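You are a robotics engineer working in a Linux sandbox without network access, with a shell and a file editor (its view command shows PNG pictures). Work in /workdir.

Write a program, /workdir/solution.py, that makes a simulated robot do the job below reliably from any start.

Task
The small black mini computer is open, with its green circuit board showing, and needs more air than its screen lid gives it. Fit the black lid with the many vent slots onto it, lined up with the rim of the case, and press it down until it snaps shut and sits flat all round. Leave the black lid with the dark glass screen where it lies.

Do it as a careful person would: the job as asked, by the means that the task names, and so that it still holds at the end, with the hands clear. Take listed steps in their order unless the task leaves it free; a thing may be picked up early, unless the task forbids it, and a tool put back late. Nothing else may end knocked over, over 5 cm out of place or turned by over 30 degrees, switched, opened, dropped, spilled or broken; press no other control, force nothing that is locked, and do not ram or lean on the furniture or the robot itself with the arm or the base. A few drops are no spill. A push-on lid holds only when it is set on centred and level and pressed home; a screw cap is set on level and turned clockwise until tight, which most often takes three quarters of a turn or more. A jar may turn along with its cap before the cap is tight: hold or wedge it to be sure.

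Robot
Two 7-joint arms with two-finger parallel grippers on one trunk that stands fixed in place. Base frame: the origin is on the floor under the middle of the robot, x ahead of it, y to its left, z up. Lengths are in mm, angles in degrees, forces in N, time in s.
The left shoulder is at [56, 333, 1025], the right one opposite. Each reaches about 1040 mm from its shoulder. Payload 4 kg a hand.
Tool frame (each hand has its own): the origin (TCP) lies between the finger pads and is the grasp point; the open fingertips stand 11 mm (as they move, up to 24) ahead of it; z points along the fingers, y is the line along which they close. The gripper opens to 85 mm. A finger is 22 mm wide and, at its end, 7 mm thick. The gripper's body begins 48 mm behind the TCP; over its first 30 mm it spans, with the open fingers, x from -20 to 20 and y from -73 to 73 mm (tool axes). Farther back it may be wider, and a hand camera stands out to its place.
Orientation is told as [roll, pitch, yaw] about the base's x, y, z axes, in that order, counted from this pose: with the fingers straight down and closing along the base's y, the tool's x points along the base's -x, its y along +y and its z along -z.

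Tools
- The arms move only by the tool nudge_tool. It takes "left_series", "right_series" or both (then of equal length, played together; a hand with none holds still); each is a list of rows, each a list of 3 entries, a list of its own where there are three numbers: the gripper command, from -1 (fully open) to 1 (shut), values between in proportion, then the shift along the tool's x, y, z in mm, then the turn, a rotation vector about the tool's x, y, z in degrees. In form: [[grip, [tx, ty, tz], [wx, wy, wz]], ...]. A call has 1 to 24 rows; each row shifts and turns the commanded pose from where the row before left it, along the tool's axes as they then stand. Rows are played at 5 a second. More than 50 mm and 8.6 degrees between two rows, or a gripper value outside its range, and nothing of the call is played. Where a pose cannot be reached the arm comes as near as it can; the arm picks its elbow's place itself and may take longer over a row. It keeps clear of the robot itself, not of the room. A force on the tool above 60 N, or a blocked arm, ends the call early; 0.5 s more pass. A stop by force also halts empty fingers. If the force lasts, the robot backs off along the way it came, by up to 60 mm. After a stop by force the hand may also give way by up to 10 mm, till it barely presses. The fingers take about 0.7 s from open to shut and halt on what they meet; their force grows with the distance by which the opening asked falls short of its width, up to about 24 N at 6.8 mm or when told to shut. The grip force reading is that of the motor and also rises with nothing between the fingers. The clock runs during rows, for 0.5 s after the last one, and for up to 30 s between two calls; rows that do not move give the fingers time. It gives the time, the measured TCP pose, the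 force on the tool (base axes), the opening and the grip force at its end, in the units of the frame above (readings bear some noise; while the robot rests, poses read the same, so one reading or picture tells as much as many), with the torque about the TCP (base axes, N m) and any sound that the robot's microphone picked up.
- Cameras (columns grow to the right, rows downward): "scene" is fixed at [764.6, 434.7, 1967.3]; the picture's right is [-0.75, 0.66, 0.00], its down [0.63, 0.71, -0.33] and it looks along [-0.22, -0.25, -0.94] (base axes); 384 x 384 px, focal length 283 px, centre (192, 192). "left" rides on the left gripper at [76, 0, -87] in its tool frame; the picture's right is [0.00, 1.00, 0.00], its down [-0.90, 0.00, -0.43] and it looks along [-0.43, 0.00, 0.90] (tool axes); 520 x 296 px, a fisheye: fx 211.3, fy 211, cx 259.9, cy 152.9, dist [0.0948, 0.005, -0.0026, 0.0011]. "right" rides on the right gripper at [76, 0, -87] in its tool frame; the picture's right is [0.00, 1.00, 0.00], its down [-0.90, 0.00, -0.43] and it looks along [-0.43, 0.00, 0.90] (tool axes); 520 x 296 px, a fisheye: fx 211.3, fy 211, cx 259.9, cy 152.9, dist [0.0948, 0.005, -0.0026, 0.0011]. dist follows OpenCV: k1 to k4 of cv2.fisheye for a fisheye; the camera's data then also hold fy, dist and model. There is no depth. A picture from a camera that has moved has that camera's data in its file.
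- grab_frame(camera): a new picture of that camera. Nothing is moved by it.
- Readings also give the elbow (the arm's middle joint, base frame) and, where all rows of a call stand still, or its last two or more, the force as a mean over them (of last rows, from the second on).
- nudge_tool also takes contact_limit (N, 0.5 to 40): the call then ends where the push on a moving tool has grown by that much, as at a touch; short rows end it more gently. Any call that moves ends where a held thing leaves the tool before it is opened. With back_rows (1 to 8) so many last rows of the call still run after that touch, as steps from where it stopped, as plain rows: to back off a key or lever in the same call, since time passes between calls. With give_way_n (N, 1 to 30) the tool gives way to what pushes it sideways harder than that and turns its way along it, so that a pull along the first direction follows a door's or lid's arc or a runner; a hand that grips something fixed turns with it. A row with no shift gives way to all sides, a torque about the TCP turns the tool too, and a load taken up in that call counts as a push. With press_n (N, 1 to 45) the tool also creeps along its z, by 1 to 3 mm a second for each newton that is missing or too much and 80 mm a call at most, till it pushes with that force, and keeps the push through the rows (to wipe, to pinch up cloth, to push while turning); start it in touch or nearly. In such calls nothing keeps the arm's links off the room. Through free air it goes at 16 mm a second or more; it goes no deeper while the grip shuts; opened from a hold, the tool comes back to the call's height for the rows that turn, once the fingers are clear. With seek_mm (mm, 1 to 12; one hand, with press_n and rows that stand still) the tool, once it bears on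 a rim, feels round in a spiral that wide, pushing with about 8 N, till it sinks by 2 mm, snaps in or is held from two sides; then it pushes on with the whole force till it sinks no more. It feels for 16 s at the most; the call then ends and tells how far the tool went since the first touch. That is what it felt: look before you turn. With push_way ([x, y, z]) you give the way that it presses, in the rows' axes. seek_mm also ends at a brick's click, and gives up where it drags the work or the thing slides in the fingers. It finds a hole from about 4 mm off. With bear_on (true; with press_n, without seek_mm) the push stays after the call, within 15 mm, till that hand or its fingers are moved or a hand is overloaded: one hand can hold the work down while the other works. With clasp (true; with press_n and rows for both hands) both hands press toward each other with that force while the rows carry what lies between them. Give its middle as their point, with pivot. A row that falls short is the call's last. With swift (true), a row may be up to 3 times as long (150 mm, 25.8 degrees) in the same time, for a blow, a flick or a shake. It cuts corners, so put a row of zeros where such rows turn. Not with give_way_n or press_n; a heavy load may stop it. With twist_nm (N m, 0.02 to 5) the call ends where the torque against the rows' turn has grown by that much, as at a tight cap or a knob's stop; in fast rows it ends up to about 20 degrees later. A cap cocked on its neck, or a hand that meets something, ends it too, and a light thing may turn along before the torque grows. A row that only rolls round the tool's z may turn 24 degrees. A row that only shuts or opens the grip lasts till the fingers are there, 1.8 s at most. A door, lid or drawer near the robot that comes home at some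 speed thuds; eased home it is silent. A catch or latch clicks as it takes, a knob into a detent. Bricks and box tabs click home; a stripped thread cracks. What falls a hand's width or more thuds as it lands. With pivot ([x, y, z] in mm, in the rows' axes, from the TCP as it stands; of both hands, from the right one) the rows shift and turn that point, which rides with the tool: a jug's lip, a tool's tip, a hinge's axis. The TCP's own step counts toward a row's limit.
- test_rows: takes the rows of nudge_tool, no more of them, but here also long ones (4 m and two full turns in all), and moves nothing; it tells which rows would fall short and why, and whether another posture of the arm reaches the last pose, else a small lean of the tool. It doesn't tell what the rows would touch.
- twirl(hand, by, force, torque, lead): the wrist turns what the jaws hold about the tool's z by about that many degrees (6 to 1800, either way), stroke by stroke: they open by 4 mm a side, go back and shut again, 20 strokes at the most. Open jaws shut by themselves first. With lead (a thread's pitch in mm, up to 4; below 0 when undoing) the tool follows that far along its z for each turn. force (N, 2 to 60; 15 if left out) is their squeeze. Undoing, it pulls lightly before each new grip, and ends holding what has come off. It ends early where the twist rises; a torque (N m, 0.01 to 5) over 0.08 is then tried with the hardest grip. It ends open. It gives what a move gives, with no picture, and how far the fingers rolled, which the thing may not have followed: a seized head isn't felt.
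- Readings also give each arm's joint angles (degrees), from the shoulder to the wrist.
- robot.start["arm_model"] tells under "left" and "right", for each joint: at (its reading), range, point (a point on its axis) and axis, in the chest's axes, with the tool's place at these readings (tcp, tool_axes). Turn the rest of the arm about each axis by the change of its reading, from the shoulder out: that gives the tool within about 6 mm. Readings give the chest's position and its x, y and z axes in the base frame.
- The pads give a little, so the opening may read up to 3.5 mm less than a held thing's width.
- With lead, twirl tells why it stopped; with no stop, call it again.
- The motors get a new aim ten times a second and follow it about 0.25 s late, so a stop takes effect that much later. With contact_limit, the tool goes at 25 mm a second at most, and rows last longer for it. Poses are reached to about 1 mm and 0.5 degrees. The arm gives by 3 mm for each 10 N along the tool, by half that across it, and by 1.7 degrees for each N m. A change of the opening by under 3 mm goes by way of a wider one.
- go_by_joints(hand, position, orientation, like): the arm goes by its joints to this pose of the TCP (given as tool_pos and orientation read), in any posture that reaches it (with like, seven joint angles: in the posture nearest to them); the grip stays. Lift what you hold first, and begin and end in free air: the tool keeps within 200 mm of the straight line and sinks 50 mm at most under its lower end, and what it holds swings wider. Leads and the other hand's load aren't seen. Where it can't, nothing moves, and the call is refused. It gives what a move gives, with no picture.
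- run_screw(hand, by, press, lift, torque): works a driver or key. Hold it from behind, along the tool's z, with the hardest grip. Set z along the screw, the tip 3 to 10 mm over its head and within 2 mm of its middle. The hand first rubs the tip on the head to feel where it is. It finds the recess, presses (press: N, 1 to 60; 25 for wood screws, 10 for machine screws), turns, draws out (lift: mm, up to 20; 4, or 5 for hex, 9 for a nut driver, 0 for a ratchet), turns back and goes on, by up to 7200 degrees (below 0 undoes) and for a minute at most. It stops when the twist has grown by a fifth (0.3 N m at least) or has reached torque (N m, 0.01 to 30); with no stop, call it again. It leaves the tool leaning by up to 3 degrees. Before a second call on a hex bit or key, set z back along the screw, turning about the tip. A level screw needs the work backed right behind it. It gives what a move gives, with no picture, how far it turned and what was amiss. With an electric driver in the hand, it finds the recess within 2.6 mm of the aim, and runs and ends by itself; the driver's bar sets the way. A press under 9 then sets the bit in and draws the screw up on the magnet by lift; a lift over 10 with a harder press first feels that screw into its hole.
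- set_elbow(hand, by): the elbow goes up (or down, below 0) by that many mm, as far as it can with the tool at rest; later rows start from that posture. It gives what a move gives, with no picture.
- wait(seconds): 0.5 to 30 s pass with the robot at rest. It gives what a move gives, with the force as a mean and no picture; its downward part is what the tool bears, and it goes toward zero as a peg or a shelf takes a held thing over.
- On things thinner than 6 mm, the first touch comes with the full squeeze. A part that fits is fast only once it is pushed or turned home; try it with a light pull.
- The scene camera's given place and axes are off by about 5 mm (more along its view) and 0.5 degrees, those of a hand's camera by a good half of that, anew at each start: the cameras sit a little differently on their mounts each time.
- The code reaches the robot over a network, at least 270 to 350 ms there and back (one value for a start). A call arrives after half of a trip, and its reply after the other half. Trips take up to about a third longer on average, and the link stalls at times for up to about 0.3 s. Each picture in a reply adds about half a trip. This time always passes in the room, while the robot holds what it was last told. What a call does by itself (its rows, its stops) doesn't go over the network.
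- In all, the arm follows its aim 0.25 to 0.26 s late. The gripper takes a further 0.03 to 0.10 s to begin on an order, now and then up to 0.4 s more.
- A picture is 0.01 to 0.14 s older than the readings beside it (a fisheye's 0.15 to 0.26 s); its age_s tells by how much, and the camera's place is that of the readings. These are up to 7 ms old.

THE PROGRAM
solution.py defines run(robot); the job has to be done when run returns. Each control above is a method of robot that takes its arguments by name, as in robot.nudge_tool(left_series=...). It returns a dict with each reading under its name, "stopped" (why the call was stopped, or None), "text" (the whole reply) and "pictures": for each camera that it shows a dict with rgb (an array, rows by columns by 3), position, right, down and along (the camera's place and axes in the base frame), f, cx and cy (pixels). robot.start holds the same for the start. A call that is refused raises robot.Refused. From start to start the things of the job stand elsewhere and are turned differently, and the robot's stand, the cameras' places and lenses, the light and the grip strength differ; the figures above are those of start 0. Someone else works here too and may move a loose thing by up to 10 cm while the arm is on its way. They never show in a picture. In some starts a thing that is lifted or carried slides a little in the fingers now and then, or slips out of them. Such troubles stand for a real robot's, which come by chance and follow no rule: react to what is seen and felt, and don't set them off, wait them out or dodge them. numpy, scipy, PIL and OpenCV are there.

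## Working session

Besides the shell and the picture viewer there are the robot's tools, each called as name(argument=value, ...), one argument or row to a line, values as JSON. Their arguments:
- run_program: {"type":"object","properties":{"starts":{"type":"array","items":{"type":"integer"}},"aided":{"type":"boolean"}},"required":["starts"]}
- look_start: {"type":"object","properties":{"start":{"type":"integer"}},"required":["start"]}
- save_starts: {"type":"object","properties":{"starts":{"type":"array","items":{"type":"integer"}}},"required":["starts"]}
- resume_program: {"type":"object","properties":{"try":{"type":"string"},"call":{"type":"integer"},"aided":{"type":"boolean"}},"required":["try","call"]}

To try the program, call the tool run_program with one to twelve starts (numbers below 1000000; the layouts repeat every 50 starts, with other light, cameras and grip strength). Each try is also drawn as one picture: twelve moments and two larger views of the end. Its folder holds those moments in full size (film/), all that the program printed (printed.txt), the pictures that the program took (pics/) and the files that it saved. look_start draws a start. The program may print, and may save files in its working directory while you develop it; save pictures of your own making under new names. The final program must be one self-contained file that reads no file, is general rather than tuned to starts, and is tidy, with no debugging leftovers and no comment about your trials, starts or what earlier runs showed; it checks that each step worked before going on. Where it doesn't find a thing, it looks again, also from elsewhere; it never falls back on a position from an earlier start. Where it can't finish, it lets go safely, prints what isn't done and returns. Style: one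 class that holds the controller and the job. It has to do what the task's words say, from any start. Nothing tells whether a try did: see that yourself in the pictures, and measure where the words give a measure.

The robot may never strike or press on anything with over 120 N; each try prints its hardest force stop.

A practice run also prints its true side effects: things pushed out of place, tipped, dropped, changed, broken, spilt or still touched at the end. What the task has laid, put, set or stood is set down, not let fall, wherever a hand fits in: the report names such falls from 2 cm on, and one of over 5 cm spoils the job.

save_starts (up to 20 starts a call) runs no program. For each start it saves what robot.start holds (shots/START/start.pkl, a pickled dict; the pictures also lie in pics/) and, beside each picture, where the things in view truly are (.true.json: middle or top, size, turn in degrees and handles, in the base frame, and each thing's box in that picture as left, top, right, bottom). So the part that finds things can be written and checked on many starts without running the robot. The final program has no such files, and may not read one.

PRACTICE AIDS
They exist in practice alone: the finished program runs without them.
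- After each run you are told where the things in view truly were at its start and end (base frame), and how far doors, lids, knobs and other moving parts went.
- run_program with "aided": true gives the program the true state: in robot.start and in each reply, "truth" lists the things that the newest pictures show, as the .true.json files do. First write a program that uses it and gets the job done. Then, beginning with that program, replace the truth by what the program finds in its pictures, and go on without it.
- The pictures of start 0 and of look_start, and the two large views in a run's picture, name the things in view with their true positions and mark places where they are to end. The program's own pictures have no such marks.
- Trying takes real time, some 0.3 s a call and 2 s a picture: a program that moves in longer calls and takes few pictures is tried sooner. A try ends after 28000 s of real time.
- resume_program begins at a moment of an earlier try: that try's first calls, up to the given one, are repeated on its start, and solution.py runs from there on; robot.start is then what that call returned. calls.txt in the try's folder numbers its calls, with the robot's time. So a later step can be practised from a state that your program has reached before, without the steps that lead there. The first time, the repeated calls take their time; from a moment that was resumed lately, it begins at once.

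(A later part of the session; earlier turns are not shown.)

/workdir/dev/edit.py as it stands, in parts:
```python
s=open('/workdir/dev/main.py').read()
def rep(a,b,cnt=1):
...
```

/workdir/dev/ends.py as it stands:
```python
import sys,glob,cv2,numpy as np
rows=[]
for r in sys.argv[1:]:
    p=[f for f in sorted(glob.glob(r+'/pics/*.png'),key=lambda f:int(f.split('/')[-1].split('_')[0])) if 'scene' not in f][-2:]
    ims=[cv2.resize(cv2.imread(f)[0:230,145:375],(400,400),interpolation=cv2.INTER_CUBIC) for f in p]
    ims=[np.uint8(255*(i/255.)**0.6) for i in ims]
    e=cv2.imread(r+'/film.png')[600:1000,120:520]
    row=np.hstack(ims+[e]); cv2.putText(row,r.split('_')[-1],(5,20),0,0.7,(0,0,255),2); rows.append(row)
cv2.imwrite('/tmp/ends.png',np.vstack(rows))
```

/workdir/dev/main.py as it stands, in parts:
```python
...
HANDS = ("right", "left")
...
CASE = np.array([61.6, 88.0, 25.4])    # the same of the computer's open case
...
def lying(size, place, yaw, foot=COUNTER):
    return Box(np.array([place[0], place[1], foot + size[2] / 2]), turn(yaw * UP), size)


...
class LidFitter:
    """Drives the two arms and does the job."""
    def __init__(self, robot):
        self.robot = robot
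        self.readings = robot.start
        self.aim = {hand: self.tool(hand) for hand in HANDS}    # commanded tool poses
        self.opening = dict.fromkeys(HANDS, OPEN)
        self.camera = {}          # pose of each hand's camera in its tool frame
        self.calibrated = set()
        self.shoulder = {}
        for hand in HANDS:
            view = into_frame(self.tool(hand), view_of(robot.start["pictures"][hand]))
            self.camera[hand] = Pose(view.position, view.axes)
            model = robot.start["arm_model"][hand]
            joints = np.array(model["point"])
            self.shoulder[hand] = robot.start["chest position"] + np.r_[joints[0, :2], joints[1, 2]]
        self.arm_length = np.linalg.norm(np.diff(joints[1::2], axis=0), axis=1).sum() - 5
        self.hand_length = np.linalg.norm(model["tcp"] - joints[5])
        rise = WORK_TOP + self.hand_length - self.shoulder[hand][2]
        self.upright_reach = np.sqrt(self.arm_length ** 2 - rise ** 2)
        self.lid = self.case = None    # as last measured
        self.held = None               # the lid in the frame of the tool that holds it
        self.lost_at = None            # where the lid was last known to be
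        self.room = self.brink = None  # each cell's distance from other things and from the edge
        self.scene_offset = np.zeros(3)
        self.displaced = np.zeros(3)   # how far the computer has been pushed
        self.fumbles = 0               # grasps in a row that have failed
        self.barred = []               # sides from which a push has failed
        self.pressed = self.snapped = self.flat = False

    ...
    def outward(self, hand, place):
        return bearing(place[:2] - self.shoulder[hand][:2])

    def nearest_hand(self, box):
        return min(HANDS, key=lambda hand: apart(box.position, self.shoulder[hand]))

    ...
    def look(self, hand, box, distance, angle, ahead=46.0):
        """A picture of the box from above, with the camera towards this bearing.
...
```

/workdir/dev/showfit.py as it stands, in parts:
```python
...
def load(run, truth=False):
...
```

run_program(
  starts=[30,31,32,33,34,35,36,37,38,39],
)

```text
start 30: the program ran to its end; ended at 172 s after 77 calls; force stops 0; side effects: none; picture: runs/030_start30/film.png
truly, at the start (base frame, mm): black mini computer middle [694.0, -84.0, 913.0], turned -59.0 degrees; perforated lid middle [705.0, 37.0, 907.0], turned 3.0 degrees; wide window lid middle [708.0, 46.0, 902.0], turned 179.0 degrees; ribbed camera lid middle [772.0, 38.0, 912.0], turned 2.0 degrees; camera box middle [772.0, 38.0, 907.0], turned 2.0 degrees; blue computer board middle [780.0, 149.0, 909.0], turned -2.0 degrees; green controller board middle [811.0, 51.0, 902.0], turned 2.0 degrees; antenna middle [822.0, 145.0, 902.0], turned -12.0 degrees; wireless dongle middle [840.0, 159.0, 904.0], turned 1.0 degrees
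truly, at the end (base frame, mm): black mini computer middle [695.0, -84.0, 913.0], turned -59.0 degrees
truly, parts that move: top left unit drawer slides from 0 (shut) to 475 (open) mm: 0 at the start, 0 to 0 on the way, 0 at the end; second left unit drawer slides from 0 (shut) to 475 (open) mm: 0 at the start, 0 to 0 on the way, 0 at the end; search key slides from 0 (shut) to 1 (open) mm: -0 at the start, -0 to -0 on the way, -0 at the end; desktop key slides from 0 (shut) to 1 (open) mm: -0 at the start, -0 to -0 on the way, -0 at the end; mail key slides from 0 (shut) to 1 (open) mm: -0 at the start, -0 to -0 on the way, -0 at the end; help key slides from 0 (shut) to 1 (open) mm: -0 at the start, -0 to -0 on the way, -0 at the end; web key slides from 0 (shut) to 1 (open) mm: -0 at the start, -0 to -0 on the way, -0 at the end; softer key slides from 0 (shut) to 1 (open) mm: -0 at the start, -0 to -0 on the way, -0 at the end
The vented lid is snapped shut and sits flat on the computer.

start 31: the program ran to its end; ended at 256 s after 112 calls; force stops 0; side effects: none; picture: runs/030_start31/film.png
truly, at the start (base frame, mm): black mini computer middle [576.0, 287.0, 913.0], turned 148.0 degrees; vented lid middle [780.0, -150.0, 902.0], turned 0.0 degrees; perforated lid middle [705.0, 137.0, 907.0], turned 3.0 degrees; wide window lid middle [708.0, 146.0, 902.0], turned 179.0 degrees; ribbed camera lid middle [772.0, 138.0, 912.0], turned 2.0 degrees
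truly, at the end (base frame, mm): black mini computer middle [603.0, 212.0, 913.0], turned 141.0 degrees; crumb middle [586.0, 376.0, 901.0], turned 20.0 degrees; vented lid middle [603.0, 212.0, 928.0], turned 141.0 degrees
truly, parts that move: right click key slides from 0 (shut) to 1 (open) mm: -0 at the start, -0 to -0 on the way, -0 at the end; left click key slides from 0 (shut) to 1 (open) mm: -0 at the start, -0 to -0 on the way, -0 at the end; ok key slides from 0 (shut) to 1 (open) mm: -0 at the start, -0 to -0 on the way, -0 at the end; help key slides from 0 (shut) to 1 (open) mm: -0 at the start, -0 to -0 on the way, -0 at the end; end key slides from 0 (shut) to 1 (open) mm: -0 at the start, -0 to -0 on the way, -0 at the end; keyboard power switch slides from 0 (shut) to 4 (open) mm: -0 at the start, -0 to -0 on the way, -0 at the end; top left unit drawer slides from 0 (shut) to 475 (open) mm: 0 at the start, 0 to 0 on the way, 0 at the end; desktop key slides from 0 (shut) to 1 (open) mm: -0 at the start, -0 to -0 on the way, -0 at the end
The vented lid is snapped shut and sits flat on the computer.

start 32: the program ran to its end; ended at 548 s after 259 calls; force stops 0; side effects: none; picture: runs/030_start32/film.png
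truly, at the start (base frame, mm): black mini computer middle [788.0, -90.0, 913.0], turned -132.0 degrees; perforated lid middle [705.0, 37.0, 907.0], turned 3.0 degrees; wide window lid middle [708.0, 46.0, 902.0], turned 179.0 degrees
truly, at the end (base frame, mm): black mini computer middle [776.0, -88.0, 913.0], turned -131.0 degrees
truly, parts that move: left click key slides from 0 (shut) to 1 (open) mm: -0 at the start, -0 to -0 on the way, -0 at the end; right click key slides from 0 (shut) to 1 (open) mm: -0 at the start, -0 to -0 on the way, -0 at the end; top left unit drawer slides from 0 (shut) to 475 (open) mm: 0 at the start, 0 to 0 on the way, 0 at the end; search key slides from 0 (shut) to 1 (open) mm: -0 at the start, -0 to -0 on the way, -0 at the end; mail key slides from 0 (shut) to 1 (open) mm: -0 at the start, -0 to -0 on the way, -0 at the end; desktop key slides from 0 (shut) to 1 (open) mm: -0 at the start, -0 to -0 on the way, -0 at the end; softer key slides from 0 (shut) to 1 (open) mm: -0 at the start, -0 to -0 on the way, -0 at the end; web key slides from 0 (shut) to 1 (open) mm: -0 at the start, -0 to -0 on the way, -0 at the end
Setback: the lid slipped out of the fingers.
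Setback: the lid slipped out of the fingers.
Setback: the fingers met something on their way behind a part.
The vented lid is snapped shut and sits flat on the computer.

start 33: the program ran to its end; ended at 218 s after 93 calls; force stops 0; side effects: none; picture: runs/030_start33/film.png
truly, at the start (base frame, mm): black mini computer middle [658.0, 336.0, 913.0], turned 76.0 degrees; perforated lid middle [655.0, 37.0, 907.0], turned 3.0 degrees; wide window lid middle [658.0, 46.0, 902.0], turned 179.0 degrees; vented lid middle [730.0, -250.0, 902.0], turned 0.0 degrees; ribbed camera lid middle [722.0, 38.0, 912.0], turned 2.0 degrees; camera box middle [722.0, 38.0, 907.0], turned 2.0 degrees; green controller board middle [761.0, 51.0, 902.0], turned 2.0 degrees
truly, at the end (base frame, mm): black mini computer middle [657.0, 424.0, 913.0], turned 78.0 degrees; vented lid middle [657.0, 424.0, 928.0], turned 78.0 degrees
truly, parts that move: right click key slides from 0 (shut) to 1 (open) mm: -0 at the start, -0 to -0 on the way, -0 at the end; keyboard power switch slides from 0 (shut) to 4 (open) mm: -0 at the start, -0 to -0 on the way, -0 at the end; delete key slides from 0 (shut) to 1 (open) mm: -0 at the start, -0 to -0 on the way, -0 at the end; card adapter lock slider slides from 0 (shut) to 3 (open) mm: 0 at the start, 0 to 0 on the way, 0 at the end; backspace key slides from 0 (shut) to 1 (open) mm: -0 at the start, -0 to -0 on the way, -0 at the end; second left unit drawer slides from 0 (shut) to 475 (open) mm: 0 at the start, 0 to 0 on the way, 0 at the end; search key slides from 0 (shut) to 1 (open) mm: -0 at the start, -0 to -0 on the way, -0 at the end; mail key slides from 0 (shut) to 1 (open) mm: -0 at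 the start, -0 to -0 on the way, -0 at the end
The vented lid is snapped shut and sits flat on the computer.

start 34: the program ran to its end; ended at 254 s after 113 calls; force stops 0; side effects: none; picture: runs/030_start34/film.png
truly, at the start (base frame, mm): black mini computer middle [677.0, 249.0, 913.0], turned -147.0 degrees; perforated lid middle [705.0, 37.0, 907.0], turned 3.0 degrees
truly, at the end (base frame, mm): black mini computer middle [720.0, 330.0, 913.0], turned -154.0 degrees; vented lid middle [720.0, 330.0, 928.0], turned 26.0 degrees
truly, parts that move: keyboard power switch slides from 0 (shut) to 4 (open) mm: -0 at the start, -0 to -0 on the way, -0 at the end; right click key slides from 0 (shut) to 1 (open) mm: -0 at the start, -0 to -0 on the way, -0 at the end; delete key slides from 0 (shut) to 1 (open) mm: -0 at the start, -0 to -0 on the way, -0 at the end; f ten key slides from 0 (shut) to 1 (open) mm: -0 at the start, -0 to -0 on the way, -0 at the end; backspace key slides from 0 (shut) to 1 (open) mm: -0 at the start, -0 to -0 on the way, -0 at the end; boot button slides from 0 (shut) to 0 (open) mm: -0 at the start, -0 to -0 on the way, -0 at the end; reset button slides from 0 (shut) to 0 (open) mm: -0 at the start, -0 to -0 on the way, -0 at the end; board power button slides from 0 (shut) to 0 (open) mm: -0 at the start, -0 to -0 on the way, -0 at the end
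The vented lid is snapped shut and sits flat on the computer.

start 35: the program ran to its end; ended at 344 s after 145 calls; force stops 0; side effects: none; picture: runs/030_start35/film.png
truly, at the start (base frame, mm): black mini computer middle [615.0, 252.0, 913.0], turned 19.0 degrees
truly, at the end (base frame, mm): black mini computer middle [617.0, 252.0, 913.0], turned 20.0 degrees; vented lid middle [617.0, 252.0, 928.0], turned 19.0 degrees
truly, parts that move: ok key slides from 0 (shut) to 1 (open) mm: -0 at the start, -0 to -0 on the way, -0 at the end; right click key slides from 0 (shut) to 1 (open) mm: -0 at the start, -0 to -0 on the way, -0 at the end; end key slides from 0 (shut) to 1 (open) mm: -0 at the start, -0 to -0 on the way, -0 at the end; help key slides from 0 (shut) to 1 (open) mm: -0 at the start, -0 to -0 on the way, -0 at the end; delete key slides from 0 (shut) to 1 (open) mm: -0 at the start, -0 to -0 on the way, -0 at the end; keyboard power switch slides from 0 (shut) to 4 (open) mm: -0 at the start, -0 to -0 on the way, -0 at the end; board power button slides from 0 (shut) to 0 (open) mm: -0 at the start, -0 to -0 on the way, -0 at the end; top left unit drawer slides from 0 (shut) to 475 (open) mm: 0 at the start, 0 to 0 on the way, 0 at the end
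Setback: the lid slipped out of the fingers.
Setback: the lid slipped out of the fingers.
The vented lid is snapped shut and sits flat on the computer.

start 36: the program ran to its end; ended at 234 s after 110 calls; force stops 0; side effects: none; picture: runs/030_start36/film.png
truly, at the start (base frame, mm): black mini computer middle [674.0, 370.0, 913.0], turned -50.0 degrees; perforated lid middle [655.0, 37.0, 907.0], turned 3.0 degrees; wide window lid middle [658.0, 46.0, 902.0], turned 179.0 degrees; ribbed camera lid middle [722.0, 38.0, 912.0], turned 2.0 degrees; camera box middle [722.0, 38.0, 907.0], turned 2.0 degrees; vented lid middle [730.0, -250.0, 902.0], turned 0.0 degrees; green controller board middle [761.0, 51.0, 902.0], turned 2.0 degrees; blue computer board middle [730.0, 149.0, 909.0], turned -2.0 degrees
truly, at the end (base frame, mm): black mini computer middle [675.0, 370.0, 913.0], turned -50.0 degrees; vented lid middle [675.0, 370.0, 928.0], turned 130.0 degrees
truly, parts that move: delete key slides from 0 (shut) to 1 (open) mm: -0 at the start, -0 to -0 on the way, -0 at the end; right click key slides from 0 (shut) to 1 (open) mm: -0 at the start, -0 to -0 on the way, -0 at the end; backspace key slides from 0 (shut) to 1 (open) mm: -0 at the start, -0 to -0 on the way, -0 at the end; search key slides from 0 (shut) to 1 (open) mm: -0 at the start, -0 to -0 on the way, -0 at the end; mail key slides from 0 (shut) to 1 (open) mm: -0 at the start, -0 to -0 on the way, -0 at the end; softer key slides from 0 (shut) to 1 (open) mm: -0 at the start, -0 to -0 on the way, -0 at the end; last track key slides from 0 (shut) to 1 (open) mm: -0 at the start, -0 to -0 on the way, -0 at the end; desktop key slides from 0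 (shut) to 1 (open) mm: -0 at the start, -0 to -0 on the way, -0 at the end
Setback: the lid slipped out of the fingers.
Setback: the lid slipped out of the fingers.
The vented lid is snapped shut and sits flat on the computer.

start 37: the program ran to its end; ended at 337 s after 143 calls; force stops 0; side effects: none; picture: runs/030_start37/film.png
truly, at the start (base frame, mm): black mini computer middle [817.0, 363.0, 913.0], turned 27.0 degrees; perforated lid middle [755.0, 37.0, 907.0], turned 3.0 degrees; wide window lid middle [758.0, 46.0, 902.0], turned 179.0 degrees
truly, at the end (base frame, mm): black mini computer middle [808.0, 357.0, 913.0], turned 26.0 degrees; crumb middle [636.0, 276.0, 901.0], turned 20.0 degrees
truly, parts that move: delete key slides from 0 (shut) to 1 (open) mm: -0 at the start, -0 to -0 on the way, -0 at the end; right click key slides from 0 (shut) to 1 (open) mm: -0 at the start, -0 to -0 on the way, -0 at the end; backspace key slides from 0 (shut) to 1 (open) mm: -0 at the start, -0 to -0 on the way, -0 at the end; enter key slides from 0 (shut) to 1 (open) mm: -0 at the start, -0 to -0 on the way, -0 at the end; top left unit drawer slides from 0 (shut) to 475 (open) mm: 0 at the start, 0 to 0 on the way, 0 at the end; second left unit drawer slides from 0 (shut) to 475 (open) mm: 0 at the start, 0 to 0 on the way, 0 at the end; search key slides from 0 (shut) to 1 (open) mm: -0 at the start, -0 to -0 on the way, -0 at the end; mail key slides from 0 (shut) to 1 (open) mm: -0 at the start, -0 to -0 on the way, -0 at the end
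The vented lid is snapped shut and sits flat on the computer.

start 38: the program ran to its end; ended at 232 s after 107 calls; force stops 0; side effects: none; picture: runs/030_start38/film.png
truly, at the start (base frame, mm): black mini computer middle [647.0, 395.0, 913.0], turned -48.0 degrees; perforated lid middle [655.0, 137.0, 907.0], turned 3.0 degrees; vented lid middle [730.0, -150.0, 902.0], turned 0.0 degrees; wide window lid middle [658.0, 146.0, 902.0], turned 179.0 degrees
truly, at the end (base frame, mm): black mini computer middle [649.0, 395.0, 913.0], turned -48.0 degrees; vented lid middle [649.0, 395.0, 928.0], turned 132.0 degrees
truly, parts that move: keyboard power switch slides from 0 (shut) to 4 (open) mm: -0 at the start, -0 to -0 on the way, -0 at the end; delete key slides from 0 (shut) to 1 (open) mm: -0 at the start, -0 to -0 on the way, -0 at the end; right click key slides from 0 (shut) to 1 (open) mm: -0 at the start, -0 to -0 on the way, -0 at the end; backspace key slides from 0 (shut) to 1 (open) mm: -0 at the start, -0 to -0 on the way, -0 at the end; reset button slides from 0 (shut) to 0 (open) mm: -0 at the start, -0 to -0 on the way, -0 at the end; top left unit drawer slides from 0 (shut) to 475 (open) mm: 0 at the start, 0 to 0 on the way, 0 at the end; search key slides from 0 (shut) to 1 (open) mm: -0 at the start, -0 to -0 on the way, -0 at the end; mail key slides from 0 (shut) to 1 (open) mm: -0 at the start, -0 to -0 on the way, -0 at the end
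The vented lid is snapped shut and sits flat on the computer.

start 39: the program ran to its end; ended at 247 s after 109 calls; force stops 0; side effects: none; picture: runs/030_start39/film.png
truly, at the start (base frame, mm): black mini computer middle [572.0, 156.0, 913.0], turned -2.0 degrees; perforated lid middle [705.0, 37.0, 907.0], turned 3.0 degrees; wide window lid middle [708.0, 46.0, 902.0], turned 179.0 degrees; blue computer board middle [780.0, 149.0, 909.0], turned -2.0 degrees; ribbed camera lid middle [772.0, 38.0, 912.0], turned 2.0 degrees; camera box middle [772.0, 38.0, 907.0], turned 2.0 degrees
truly, at the end (base frame, mm): black mini computer middle [574.0, 155.0, 913.0], turned -2.0 degrees; vented lid middle [574.0, 155.0, 928.0], turned -1.0 degrees
truly, parts that move: keyboard power switch slides from 0 (shut) to 4 (open) mm: -0 at the start, -0 to -0 on the way, -0 at the end; help key slides from 0 (shut) to 1 (open) mm: -0 at the start, -0 to -0 on the way, -0 at the end; ok key slides from 0 (shut) to 1 (open) mm: -0 at the start, -0 to -0 on the way, -0 at the end; desktop key slides from 0 (shut) to 1 (open) mm: -0 at the start, -0 to -0 on the way, -0 at the end; end key slides from 0 (shut) to 1 (open) mm: -0 at the start, -0 to -0 on the way, -0 at the end; right click key slides from 0 (shut) to 1 (open) mm: -0 at the start, -0 to -0 on the way, -0 at the end; delete key slides from 0 (shut) to 1 (open) mm: -0 at the start, -0 to -0 on the way, -0 at the end; top left unit drawer slides from 0 (shut) to 475 (open) mm: 0 at the start, 0 to 0 on the way, 0 at the end
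The vented lid is snapped shut and sits flat on the computer.
```

```bash
cd /workdir; python3 dev/ends.py runs/030_start30 runs/030_start32 runs/030_start37; ls runs/030_start32 runs/030_start32/film; for s in 30 31 32 33 34 35 36 37 38 39; do echo "== $s"; cat runs/030_start$s/printed.txt; done; tail -30 runs/030_start30/calls.txt | cut -c1-200
```

```text
runs/030_start32:
calls.txt
film
film.png
pics
printed.txt
solution.py

runs/030_start32/film:
00_0s.png
01_20s.png
02_67s.png
03_90s.png
04_118s.png
05_161s.png
06_194s.png
07_251s.png
08_313s.png
09_375s.png
10_503s.png
11_548s.png
== 30
The vented lid is snapped shut and sits flat on the computer.
== 31
The vented lid is snapped shut and sits flat on the computer.
== 32
Setback: the lid slipped out of the fingers.
Setback: the lid slipped out of the fingers.
Setback: the fingers met something on their way behind a part.
The vented lid is snapped shut and sits flat on the computer.
== 33
The vented lid is snapped shut and sits flat on the computer.
== 34
The vented lid is snapped shut and sits flat on the computer.
== 35
Setback: the lid slipped out of the fingers.
Setback: the lid slipped out of the fingers.
The vented lid is snapped shut and sits flat on the computer.
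== 36
Setback: the lid slipped out of the fingers.
Setback: the lid slipped out of the fingers.
The vented lid is snapped shut and sits flat on the computer.
== 37
The vented lid is snapped shut and sits flat on the computer.
== 38
The vented lid is snapped shut and sits flat on the computer.
== 39
The vented lid is snapped shut and sits flat on the computer.
48 102.0 s grab_frame
49 104.4 s nudge_tool
50 107.0 s nudge_tool
51 107.3 s grab_frame
52 110.0 s nudge_tool
53 110.3 s grab_frame
54 112.4 s nudge_tool
55 113.6 s nudge_tool
56 115.7 s nudge_tool
57 116.9 s nudge_tool
58 118.9 s nudge_tool
59 120.3 s nudge_tool
60 121.5 s nudge_tool
61 125.0 s nudge_tool
62 125.3 s grab_frame
63 128.9 s nudge_tool
64 129.2 s grab_frame
65 142.4 s nudge_tool
66 144.7 s nudge_tool
67 147.9 s nudge_tool
68 150.3 s nudge_tool
69 151.7 s nudge_tool
70 154.9 s nudge_tool
71 157.4 s nudge_tool
72 159.4 s nudge_tool
73 162.6 s nudge_tool
74 165.0 s nudge_tool
75 166.2 s nudge_tool
76 169.8 s nudge_tool
77 171.8 s go_by_joints
```

View /tmp/ends.png

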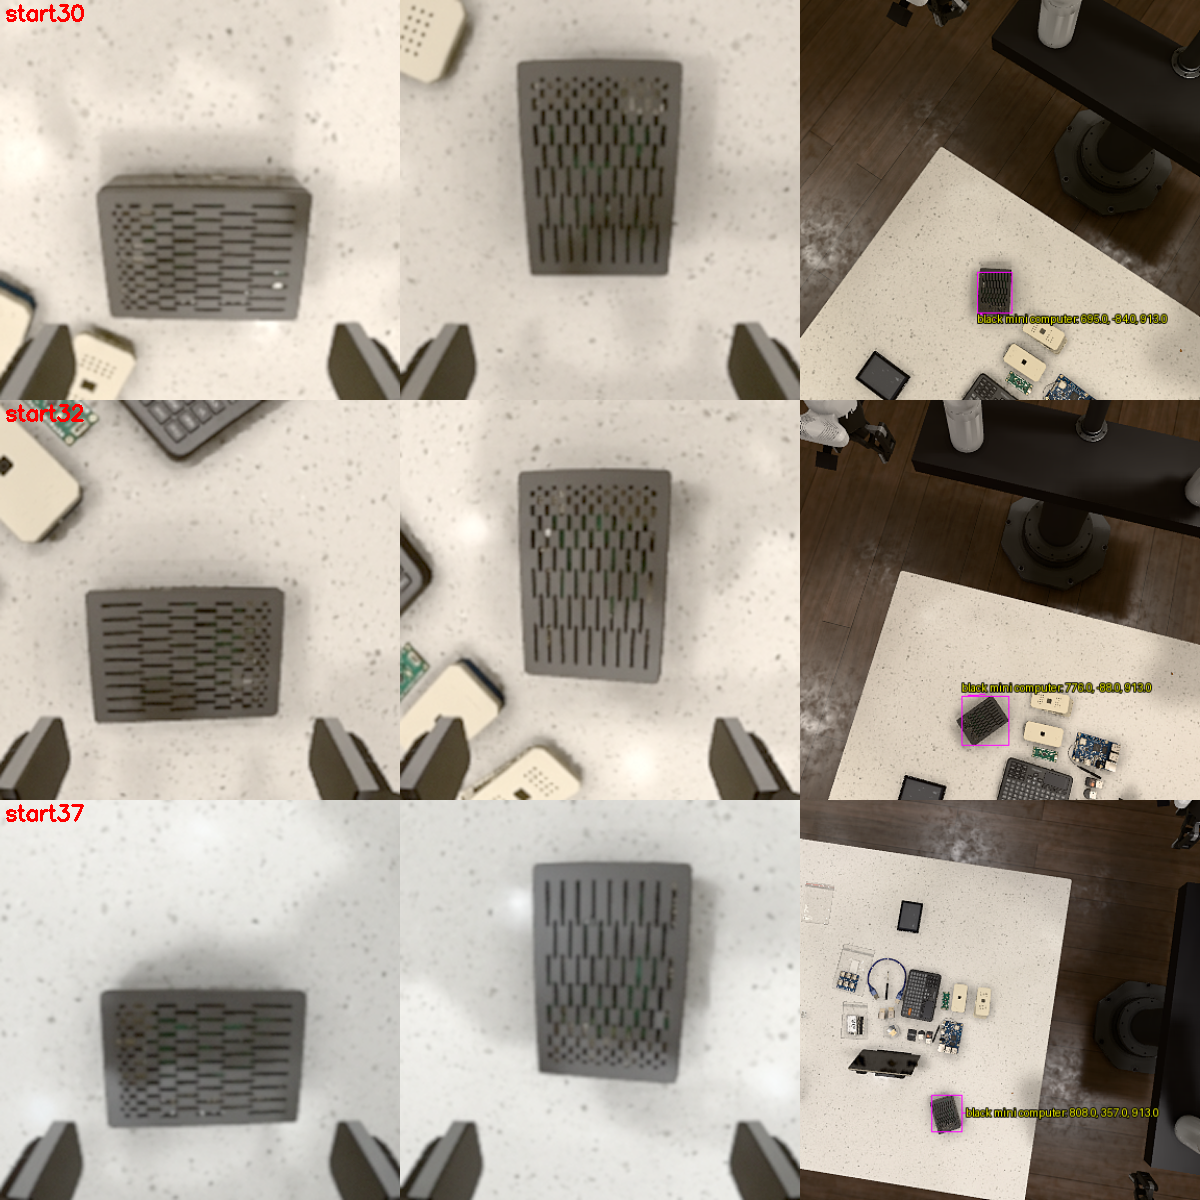

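View /workdir/runs/030_start32/film.png

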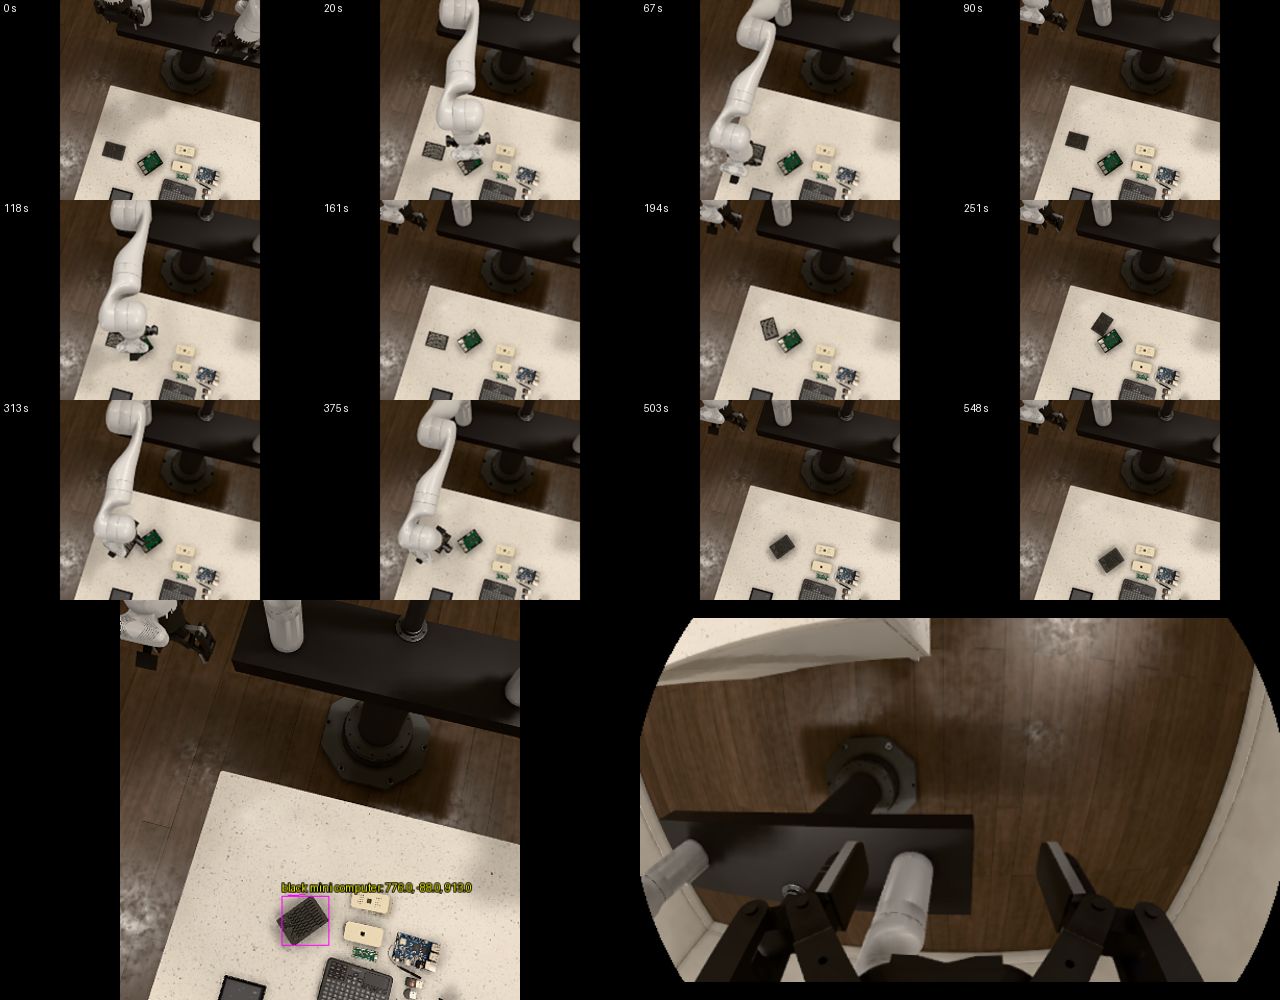

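```bash
cd /workdir; cat > dev/peek.py <<'EOF'


def run(robot):
    f = LidFitter.__new__(LidFitter)
    start = dict(robot.start); start["pictures"] = {}
    for h in HANDS:
        r = robot.grab_frame(camera=h); start["pictures"][h] = r["pictures"][h]
    if "arm_model" not in start:
        import pickle
        start["arm_model"] = ARM_MODEL
    start.setdefault("chest position", [0, 0, 1025])
    class R:
        Refused = robot.Refused
        def __getattr__(s, n): return getattr(robot, n)
    rr = R(); rr.start = start
    f.__init__(rr)
    t = {x["name"]: x for x in robot.grab_frame(camera="scene")["truth"]}
    c = t["black mini computer"]
    case = lying(CASE, c["centre"], c["yaw"])
    hand = f.nearest_hand(case)
    f.look(hand, case, 70, f.outward(hand, case.position))
    for x in robot.grab_frame(camera=hand)["truth"]:
        if x["name"] in ("black mini computer", "vented lid"):
            print(x["name"], x["centre"], x.get("yaw"), x.get("tilt"), x["foot_top_z"])
EOF
python3 - <<'EOF'
import pickle,glob
s=pickle.load(open(sorted(glob.glob('/workdir/shots/*/start.pkl'))[0],'rb'))
open('/workdir/solution.py','w').write(open('/workdir/dev/main.py').read()+"\nARM_MODEL="+repr(s['arm_model'])+open('/workdir/dev/peek.py').read())
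EOF
python3 -c "import ast;ast.parse(open('/workdir/solution.py').read())"; for s in 30 32 37; do tail -1 runs/030_start$s/calls.txt; done
```

```text
77 171.8 s go_by_joints
259 548.1 s go_by_joints
143 336.7 s go_by_joints
```

resume_program(
  try="030_start30",
  call=77,
  aided=true,
)

```text
start 30: the program ran to its end; ended at 178 s after 6 calls; force stops 0; side effects: none; picture: runs/031_start30/film.png
truly, at the start (base frame, mm): black mini computer middle [694.0, -84.0, 913.0], turned -59.0 degrees; perforated lid middle [705.0, 37.0, 907.0], turned 3.0 degrees; wide window lid middle [708.0, 46.0, 902.0], turned 179.0 degrees; ribbed camera lid middle [772.0, 38.0, 912.0], turned 2.0 degrees; camera box middle [772.0, 38.0, 907.0], turned 2.0 degrees; blue computer board middle [780.0, 149.0, 909.0], turned -2.0 degrees; green controller board middle [811.0, 51.0, 902.0], turned 2.0 degrees; antenna middle [822.0, 145.0, 902.0], turned -12.0 degrees; wireless dongle middle [840.0, 159.0, 904.0], turned 1.0 degrees
truly, at the end (base frame, mm): black mini computer middle [695.0, -84.0, 913.0], turned -59.0 degrees; vented lid middle [695.0, -84.0, 928.0], turned -59.0 degrees; perforated lid middle [705.0, 37.0, 907.0], turned 3.0 degrees; wide window lid middle [708.0, 46.0, 902.0], turned 179.0 degrees; ribbed camera lid middle [772.0, 38.0, 912.0], turned 2.0 degrees; camera box middle [772.0, 38.0, 907.0], turned 2.0 degrees; search key middle [842.0, -7.0, 913.0], slid to -0.0 (shut 0.0, open 1.0); desktop key middle [842.0, 5.0, 913.0], slid to -0.0 (shut 0.0, open 1.0); mail key middle [850.0, -7.0, 913.0], slid to -0.0 (shut 0.0, open 1.0); green controller board middle [811.0, 51.0, 902.0], turned 2.0 degrees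; antenna lead middle [791.0, 105.0, 902.0]; mini keyboard middle [880.0, 47.0, 906.0], turned 88.0 degrees; reset button middle [791.0, 144.0, 905.0], slid to -0.0 (shut 0.0, open 0.0); blue computer board middle [780.0, 149.0, 909.0], turned -2.0 degrees; screen lid middle [950.0, -170.0, 902.0], turned 0.0 degrees; crumb middle [586.0, 276.0, 901.0], turned 20.0 degrees
truly, parts that move: top left unit drawer slides from 0 (shut) to 475 (open) mm: 0 at the start, 0 to 0 on the way, 0 at the end; second left unit drawer slides from 0 (shut) to 475 (open) mm: 0 at the start, 0 to 0 on the way, 0 at the end; search key slides from 0 (shut) to 1 (open) mm: -0 at the start, -0 to -0 on the way, -0 at the end; desktop key slides from 0 (shut) to 1 (open) mm: -0 at the start, -0 to -0 on the way, -0 at the end; mail key slides from 0 (shut) to 1 (open) mm: -0 at the start, -0 to -0 on the way, -0 at the end; reset button slides from 0 (shut) to 0 (open) mm: -0 at the start, -0 to -0 on the way, -0 at the end
black mini computer [695.0, -84.0, 913.0] -59.0 0 [900.0, 925.0]
vented lid [695.0, -84.0, 928.0] -59.0 0 [926.0, 931.0]
```

resume_program(
  try="030_start32",
  call=259,
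  aided=true,
)

```text
start 32: the program ran to its end; ended at 555 s after 6 calls; force stops 0; side effects: none; picture: runs/032_start32/film.png
truly, at the start (base frame, mm): black mini computer middle [788.0, -90.0, 913.0], turned -132.0 degrees; perforated lid middle [705.0, 37.0, 907.0], turned 3.0 degrees; wide window lid middle [708.0, 46.0, 902.0], turned 179.0 degrees
truly, at the end (base frame, mm): black mini computer middle [776.0, -88.0, 913.0], turned -131.0 degrees; vented lid middle [776.0, -88.0, 929.0], turned -131.0 degrees; perforated lid middle [705.0, 37.0, 907.0], turned 3.0 degrees; ribbed camera lid middle [772.0, 38.0, 912.0], turned 2.0 degrees; search key middle [842.0, -7.0, 913.0], slid to -0.0 (shut 0.0, open 1.0); camera box middle [772.0, 38.0, 907.0], turned 2.0 degrees; mail key middle [850.0, -7.0, 913.0], slid to -0.0 (shut 0.0, open 1.0); wide window lid middle [708.0, 46.0, 902.0], turned 179.0 degrees; desktop key middle [842.0, 5.0, 913.0], slid to -0.0 (shut 0.0, open 1.0); softer key middle [858.0, -7.0, 913.0], slid to -0.0 (shut 0.0, open 1.0); web key middle [850.0, 5.0, 913.0], slid to -0.0 (shut 0.0, open 1.0); help key middle [843.0, 16.0, 913.0], slid to -0.0 (shut 0.0, open 1.0); last track key middle [866.0, -8.0, 913.0], slid to -0.0 (shut 0.0, open 1.0); mute key middle [858.0, 4.0, 913.0], slid to -0.0 (shut 0.0, open 1.0); music key middle [851.0, 16.0, 913.0], slid to -0.0 (shut 0.0, open 1.0); play key middle [866.0, 4.0, 913.0], slid to -0.0 (shut 0.0, open 1.0)
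truly, parts that move: left click key slides from 0 (shut) to 1 (open) mm: -0 at the start, -0 to -0 on the way, -0 at the end; right click key slides from 0 (shut) to 1 (open) mm: -0 at the start, -0 to -0 on the way, -0 at the end; top left unit drawer slides from 0 (shut) to 475 (open) mm: 0 at the start, 0 to 0 on the way, 0 at the end; second left unit drawer slides from 0 (shut) to 475 (open) mm: 0 at the start, 0 to 0 on the way, 0 at the end; search key slides from 0 (shut) to 1 (open) mm: -0 at the start, -0 to -0 on the way, -0 at the end; mail key slides from 0 (shut) to 1 (open) mm: -0 at the start, -0 to -0 on the way, -0 at the end; desktop key slides from 0 (shut) to 1 (open) mm: -0 at the start, -0 to -0 on the way, -0 at the end; softer key slides from 0 (shut) to 1 (open) mm: -0 at the start, -0 to -0 on the way, -0 at the end
black mini computer [776.0, -88.0, 913.0] -131.0 0 [900.0, 925.0]
vented lid [776.0, -88.0, 929.0] -131.0 0 [927.0, 932.0]
```

resume_program(
  try="030_start37",
  call=143,
  aided=true,
)

```text
start 37: the program ran to its end; ended at 343 s after 6 calls; force stops 0; side effects: none; picture: runs/033_start37/film.png
truly, at the start (base frame, mm): black mini computer middle [817.0, 363.0, 913.0], turned 27.0 degrees; perforated lid middle [755.0, 37.0, 907.0], turned 3.0 degrees; wide window lid middle [758.0, 46.0, 902.0], turned 179.0 degrees
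truly, at the end (base frame, mm): black mini computer middle [808.0, 357.0, 913.0], turned 26.0 degrees; vented lid middle [808.0, 357.0, 928.0], turned 26.0 degrees; blue computer board middle [830.0, 149.0, 909.0], turned -2.0 degrees; antenna middle [872.0, 145.0, 902.0], turned -12.0 degrees; wireless dongle middle [890.0, 159.0, 904.0], turned 1.0 degrees; small monitor middle [984.0, 243.0, 950.0], turned 3.0 degrees; monitor stand middle [977.0, 249.0, 934.0], turned 3.0 degrees; usb microphone middle [912.0, 155.0, 903.0], turned 2.0 degrees; antenna lead middle [841.0, 105.0, 902.0]; card adapter middle [939.0, 161.0, 902.0], turned 0.0 degrees; card tray middle [939.0, 160.0, 901.0], turned 0.0 degrees; pot lid middle [991.0, 157.0, 922.0], turned 0.0 degrees; delete key middle [930.0, 103.0, 913.0], slid to -0.0 (shut 0.0, open 1.0); right click key middle [921.0, 95.0, 913.0], slid to -0.0 (shut 0.0, open 1.0); clear pot middle [991.0, 157.0, 911.0], turned 0.0 degrees; backspace key middle [937.0, 103.0, 913.0], slid to -0.0 (shut 0.0, open 1.0)
truly, parts that move: top left unit drawer slides from 0 (shut) to 475 (open) mm: 0 at the start, 0 to 0 on the way, 0 at the end; second left unit drawer slides from 0 (shut) to 475 (open) mm: 0 at the start, 0 to 0 on the way, 0 at the end; delete key slides from 0 (shut) to 1 (open) mm: -0 at the start, -0 to -0 on the way, -0 at the end; right click key slides from 0 (shut) to 1 (open) mm: -0 at the start, -0 to -0 on the way, -0 at the end; backspace key slides from 0 (shut) to 1 (open) mm: -0 at the start, -0 to -0 on the way, -0 at the end
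black mini computer [808.0, 357.0, 913.0] 26.0 0 [900.0, 925.0]
vented lid [808.0, 357.0, 928.0] 26.0 0 [926.0, 931.0]
```

```bash
cd /workdir; cp dev/main.py solution.py; sed -n '200,259p' runs/030_start32/calls.txt | paste -sd'|' | sed 's/nudge_tool/n/g; s/grab_frame/PIC/g' | fold -w 200; ls runs/030_start32/pics | tail -12; cat runs/028_start9/solution.py | tail -60; ls dev
```

```text
200 385.9 s n|201 386.2 s PIC|202 388.8 s n|203 389.1 s PIC|204 391.2 s n|205 392.4 s n|206 394.4 s n|207 395.6 s n|208 397.6 s n|209 398.8 s n|210 400.9 s n|211 402.1 s n|212 404.1 s n|213 405.5 s n|
214 406.7 s n|215 410.1 s n|216 410.4 s PIC|217 413.9 s n|218 414.2 s PIC|219 426.6 s n|220 428.8 s n|221 432.0 s n|222 434.4 s n|223 436.0 s n|224 439.2 s n|225 441.6 s n|226 443.7 s n|227 446.9 s n|
228 449.3 s n|229 450.5 s n|230 454.7 s n|231 455.8 s go_by_joints|232 456.1 s PIC|233 463.1 s n|234 466.1 s n|235 469.4 s n|236 471.4 s n|237 474.6 s n|238 475.8 s n|239 477.6 s n|240 481.2 s n|241 4
81.5 s PIC|242 485.1 s n|243 485.4 s PIC|244 500.7 s n|245 502.7 s go_by_joints|246 503.0 s PIC|247 510.0 s n|248 512.4 s n|249 514.9 s n|250 516.9 s n|251 521.2 s n|252 522.5 s n|253 524.3 s n|254 52
5.7 s n|255 526.0 s PIC|256 529.5 s n|257 529.9 s PIC|258 546.3 s n|259 548.1 s go_by_joints
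268_scene.json
268_scene.png
278_right.json
278_right.png
280_right.json
280_right.png
283_scene.json
283_scene.png
292_right.json
292_right.png
295_right.json
295_right.png
def run(robot):
    def show(n, L): print(n, L['left_tool_pos'][2], L['left_wrist_force'][2], L.get('heard') or '', end=' | '); return L.get('heard')
    row = lambda z, g=0.39: [g, [0, 0, z], [0, 0, 0]]
    robot.nudge_tool(left_series=[row(0)] * 2)
    for k in range(14):
        if show('feel', robot.nudge_tool(left_series=[row(1)] * 16, contact_limit=4)): break
        if show('', robot.nudge_tool(left_series=[row(0)] * 2)): break
        if show('up', robot.nudge_tool(left_series=[row(-2)] * 2)): break
    show('press', robot.nudge_tool(left_series=[row(0)] * 10, press_n=22))
    print(' ' * 600)
base.py
brief.sh
debug.py
drops.py
edit.py
ends.py
ev.sh
ev2.sh
kin.py
load.py
main.py
main_v1.py
main_v2.py
main_v3.py
main_v4.py
main_v5.py
main_v6.py
main_v7.py
main_v8.py
main_v9.py
mkset.py
mont.py
peek.py
plansim.py
plantest.py
pr.sh
showfit.py
vis.py
```

```bash
cd /workdir; cat > dev/x.py <<'EOF'
def run(robot):
    def show(n, L): print(n, L['right_tool_pos'], L['right_wrist_force'][2], L.get('heard') or '', (L['stopped'] or '')[:40], end=' | '); return L.get('heard')
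    def truth():
        for x in robot.grab_frame(camera='right')['truth']:
            if x['name'] in ('black mini computer', 'vented lid'): print(x['name'][0], x['centre'], x.get('yaw'), x.get('tilt'), x['foot_top_z'], end=' | ')
    row = lambda z, g=1: [g, [0, 0, z], [0, 0, 0]]
    go = lambda rows, **k: robot.nudge_tool(right_series=rows, **k)
    show('start', robot.start)
EOF
(cat dev/x.py; cat <<'EOF'
    show('press', go([row(0)] * 12, press_n=22))
    truth()
EOF
) > solution.py
```

```text
(no output)
```

resume_program(
  try="030_start32",
  call=220,
  aided=true,
)

```text
start 32: the program ran to its end; ended at 433 s after 2 calls; force stops 0; side effects: vent lid is still touched; picture: runs/034_start32/film.png
truly, at the start (base frame, mm): black mini computer middle [788.0, -90.0, 913.0], turned -132.0 degrees; perforated lid middle [705.0, 37.0, 907.0], turned 3.0 degrees; wide window lid middle [708.0, 46.0, 902.0], turned 179.0 degrees
truly, at the end (base frame, mm): black mini computer middle [704.0, -113.0, 913.0], turned -131.0 degrees; vented lid middle [704.0, -113.0, 929.0], turned -131.0 degrees; perforated lid middle [705.0, 37.0, 907.0], turned 3.0 degrees; wide window lid middle [708.0, 46.0, 902.0], turned 179.0 degrees; ribbed camera lid middle [772.0, 38.0, 912.0], turned 2.0 degrees; camera box middle [772.0, 38.0, 907.0], turned 2.0 degrees; search key middle [842.0, -7.0, 913.0], slid to -0.0 (shut 0.0, open 1.0); mail key middle [850.0, -7.0, 913.0], slid to -0.0 (shut 0.0, open 1.0); desktop key middle [842.0, 5.0, 913.0], slid to -0.0 (shut 0.0, open 1.0); softer key middle [858.0, -7.0, 913.0], slid to -0.0 (shut 0.0, open 1.0); web key middle [850.0, 5.0, 913.0], slid to -0.0 (shut 0.0, open 1.0);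 help key middle [843.0, 16.0, 913.0], slid to -0.0 (shut 0.0, open 1.0); last track key middle [866.0, -8.0, 913.0], slid to -0.0 (shut 0.0, open 1.0); mute key middle [858.0, 4.0, 913.0], slid to -0.0 (shut 0.0, open 1.0); music key middle [851.0, 16.0, 913.0], slid to -0.0 (shut 0.0, open 1.0); green controller board middle [811.0, 51.0, 902.0], turned 2.0 degrees
truly, parts that move: left click key slides from 0 (shut) to 1 (open) mm: -0 at the start, -0 to -0 on the way, -0 at the end; right click key slides from 0 (shut) to 1 (open) mm: -0 at the start, -0 to -0 on the way, -0 at the end; top left unit drawer slides from 0 (shut) to 475 (open) mm: 0 at the start, 0 to 0 on the way, 0 at the end; second left unit drawer slides from 0 (shut) to 475 (open) mm: 0 at the start, 0 to 0 on the way, 0 at the end; search key slides from 0 (shut) to 1 (open) mm: -0 at the start, -0 to -0 on the way, -0 at the end; mail key slides from 0 (shut) to 1 (open) mm: -0 at the start, -0 to -0 on the way, -0 at the end; desktop key slides from 0 (shut) to 1 (open) mm: -0 at the start, -0 to -0 on the way, -0 at the end; softer key slides from 0 (shut) to 1 (open) mm: -0 at the start, -0 to -0 on the way, -0 at the end
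start [704.4, -114.2, 963.2] -1.1   | press [704.7, -114.3, 955.1] 20.9 snap  | b [704.0, -113.0, 913.0] -131.0 0 [900.0, 925.0] | v [704.0, -113.0, 929.0] -131.0 0 [927.0, 932.0] |
```

```bash
cd /workdir; (cat dev/x.py; cat <<'EOF'
    go([row(-0.7), row(0)])
    show('press', go([row(0)] * 12, press_n=22))
    truth()
EOF
) > solution.py
```

```text
(no output)
```

resume_program(
  try="030_start32",
  call=220,
  aided=true,
)

```text
start 32: the program ran to its end; ended at 434 s after 3 calls; force stops 0; side effects: vent lid is still touched; picture: runs/035_start32/film.png
truly, at the start (base frame, mm): black mini computer middle [788.0, -90.0, 913.0], turned -132.0 degrees; perforated lid middle [705.0, 37.0, 907.0], turned 3.0 degrees; wide window lid middle [708.0, 46.0, 902.0], turned 179.0 degrees
truly, at the end (base frame, mm): black mini computer middle [705.0, -113.0, 913.0], turned -131.0 degrees; vented lid middle [705.0, -113.0, 928.0], turned -131.0 degrees; perforated lid middle [705.0, 37.0, 907.0], turned 3.0 degrees; wide window lid middle [708.0, 46.0, 902.0], turned 179.0 degrees; ribbed camera lid middle [772.0, 38.0, 912.0], turned 2.0 degrees; camera box middle [772.0, 38.0, 907.0], turned 2.0 degrees; search key middle [842.0, -7.0, 913.0], slid to -0.0 (shut 0.0, open 1.0); mail key middle [850.0, -7.0, 913.0], slid to -0.0 (shut 0.0, open 1.0); desktop key middle [842.0, 5.0, 913.0], slid to -0.0 (shut 0.0, open 1.0); softer key middle [858.0, -7.0, 913.0], slid to -0.0 (shut 0.0, open 1.0); web key middle [850.0, 5.0, 913.0], slid to -0.0 (shut 0.0, open 1.0); help key middle [843.0, 16.0, 913.0], slid to -0.0 (shut 0.0, open 1.0); last track key middle [866.0, -8.0, 913.0], slid to -0.0 (shut 0.0, open 1.0);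 mute key middle [858.0, 4.0, 913.0], slid to -0.0 (shut 0.0, open 1.0); music key middle [851.0, 16.0, 913.0], slid to -0.0 (shut 0.0, open 1.0); green controller board middle [811.0, 51.0, 902.0], turned 2.0 degrees
truly, parts that move: search key slides from 0 (shut) to 1 (open) mm: -0 at the start, -0 to -0 on the way, -0 at the end; mail key slides from 0 (shut) to 1 (open) mm: -0 at the start, -0 to -0 on the way, -0 at the end; desktop key slides from 0 (shut) to 1 (open) mm: -0 at the start, -0 to -0 on the way, -0 at the end; softer key slides from 0 (shut) to 1 (open) mm: -0 at the start, -0 to -0 on the way, -0 at the end; web key slides from 0 (shut) to 1 (open) mm: -0 at the start, -0 to -0 on the way, -0 at the end; help key slides from 0 (shut) to 1 (open) mm: -0 at the start, -0 to -0 on the way, -0 at the end; last track key slides from 0 (shut) to 1 (open) mm: -0 at the start, -0 to -0 on the way, -0 at the end; mute key slides from 0 (shut) to 1 (open) mm: -0 at the start, -0 to -0 on the way, -0 at the end
start [704.4, -114.2, 963.2] -1.1   | press [705.2, -114.0, 954.0] 21.4 snap  | b [705.0, -113.0, 913.0] -131.0 0 [900.0, 925.0] | v [705.0, -113.0, 928.0] -131.0 0 [925.0, 931.0] |
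```

```bash
cd /workdir; (cat dev/x.py; cat <<'EOF'
    show('near', go([row(5), row(0)]))
    show('push', go([row(14), row(0), row(0)]))
    truth()
EOF
) > solution.py
```

```text
(no output)
```

resume_program(
  try="030_start32",
  call=220,
  aided=true,
)

```text
start 32: the program ran to its end; ended at 432 s after 3 calls; force stops 0; side effects: vent lid is still touched; picture: runs/036_start32/film.png
truly, at the start (base frame, mm): black mini computer middle [788.0, -90.0, 913.0], turned -132.0 degrees; perforated lid middle [705.0, 37.0, 907.0], turned 3.0 degrees; wide window lid middle [708.0, 46.0, 902.0], turned 179.0 degrees
truly, at the end (base frame, mm): black mini computer middle [704.0, -113.0, 913.0], turned -131.0 degrees; vented lid middle [705.0, -113.0, 929.0], turned -131.0 degrees; perforated lid middle [705.0, 37.0, 907.0], turned 3.0 degrees; wide window lid middle [708.0, 46.0, 902.0], turned 179.0 degrees; ribbed camera lid middle [772.0, 38.0, 912.0], turned 2.0 degrees; camera box middle [772.0, 38.0, 907.0], turned 2.0 degrees; search key middle [842.0, -7.0, 913.0], slid to -0.0 (shut 0.0, open 1.0); mail key middle [850.0, -7.0, 913.0], slid to -0.0 (shut 0.0, open 1.0); desktop key middle [842.0, 5.0, 913.0], slid to -0.0 (shut 0.0, open 1.0); softer key middle [858.0, -7.0, 913.0], slid to -0.0 (shut 0.0, open 1.0); web key middle [850.0, 5.0, 913.0], slid to -0.0 (shut 0.0, open 1.0); help key middle [843.0, 16.0, 913.0], slid to -0.0 (shut 0.0, open 1.0); last track key middle [866.0, -8.0, 913.0], slid to -0.0 (shut 0.0, open 1.0); mute key middle [858.0, 4.0, 913.0], slid to -0.0 (shut 0.0, open 1.0); music key middle [851.0, 16.0, 913.0], slid to -0.0 (shut 0.0, open 1.0); green controller board middle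 [811.0, 51.0, 902.0], turned 2.0 degrees
truly, parts that move: search key slides from 0 (shut) to 1 (open) mm: -0 at the start, -0 to -0 on the way, -0 at the end; mail key slides from 0 (shut) to 1 (open) mm: -0 at the start, -0 to -0 on the way, -0 at the end; desktop key slides from 0 (shut) to 1 (open) mm: -0 at the start, -0 to -0 on the way, -0 at the end; softer key slides from 0 (shut) to 1 (open) mm: -0 at the start, -0 to -0 on the way, -0 at the end; web key slides from 0 (shut) to 1 (open) mm: -0 at the start, -0 to -0 on the way, -0 at the end; help key slides from 0 (shut) to 1 (open) mm: -0 at the start, -0 to -0 on the way, -0 at the end; last track key slides from 0 (shut) to 1 (open) mm: -0 at the start, -0 to -0 on the way, -0 at the end; mute key slides from 0 (shut) to 1 (open) mm: -0 at the start, -0 to -0 on the way, -0 at the end
start [704.4, -114.2, 963.2] -1.1   | near [704.3, -114.2, 958.5] 0.3   | push [705.1, -114.2, 955.2] 12.7   | b [704.0, -113.0, 913.0] -131.0 0 [900.0, 925.0] | v [705.0, -113.0, 929.0] -131.0 0 [926.0, 932.0] |
```

```bash
cd /workdir; (cat dev/x.py; cat <<'EOF'
    show('near', go([row(5), row(0)]))
    for k in range(16):
        L = go([row(0.25)] * 4 + [row(0)] * 2); print(L['right_tool_pos'][2], L['right_wrist_force'][2], L.get('heard') or '', end=' | ')
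    truth()
EOF
) > solution.py
```

```text
(no output)
```

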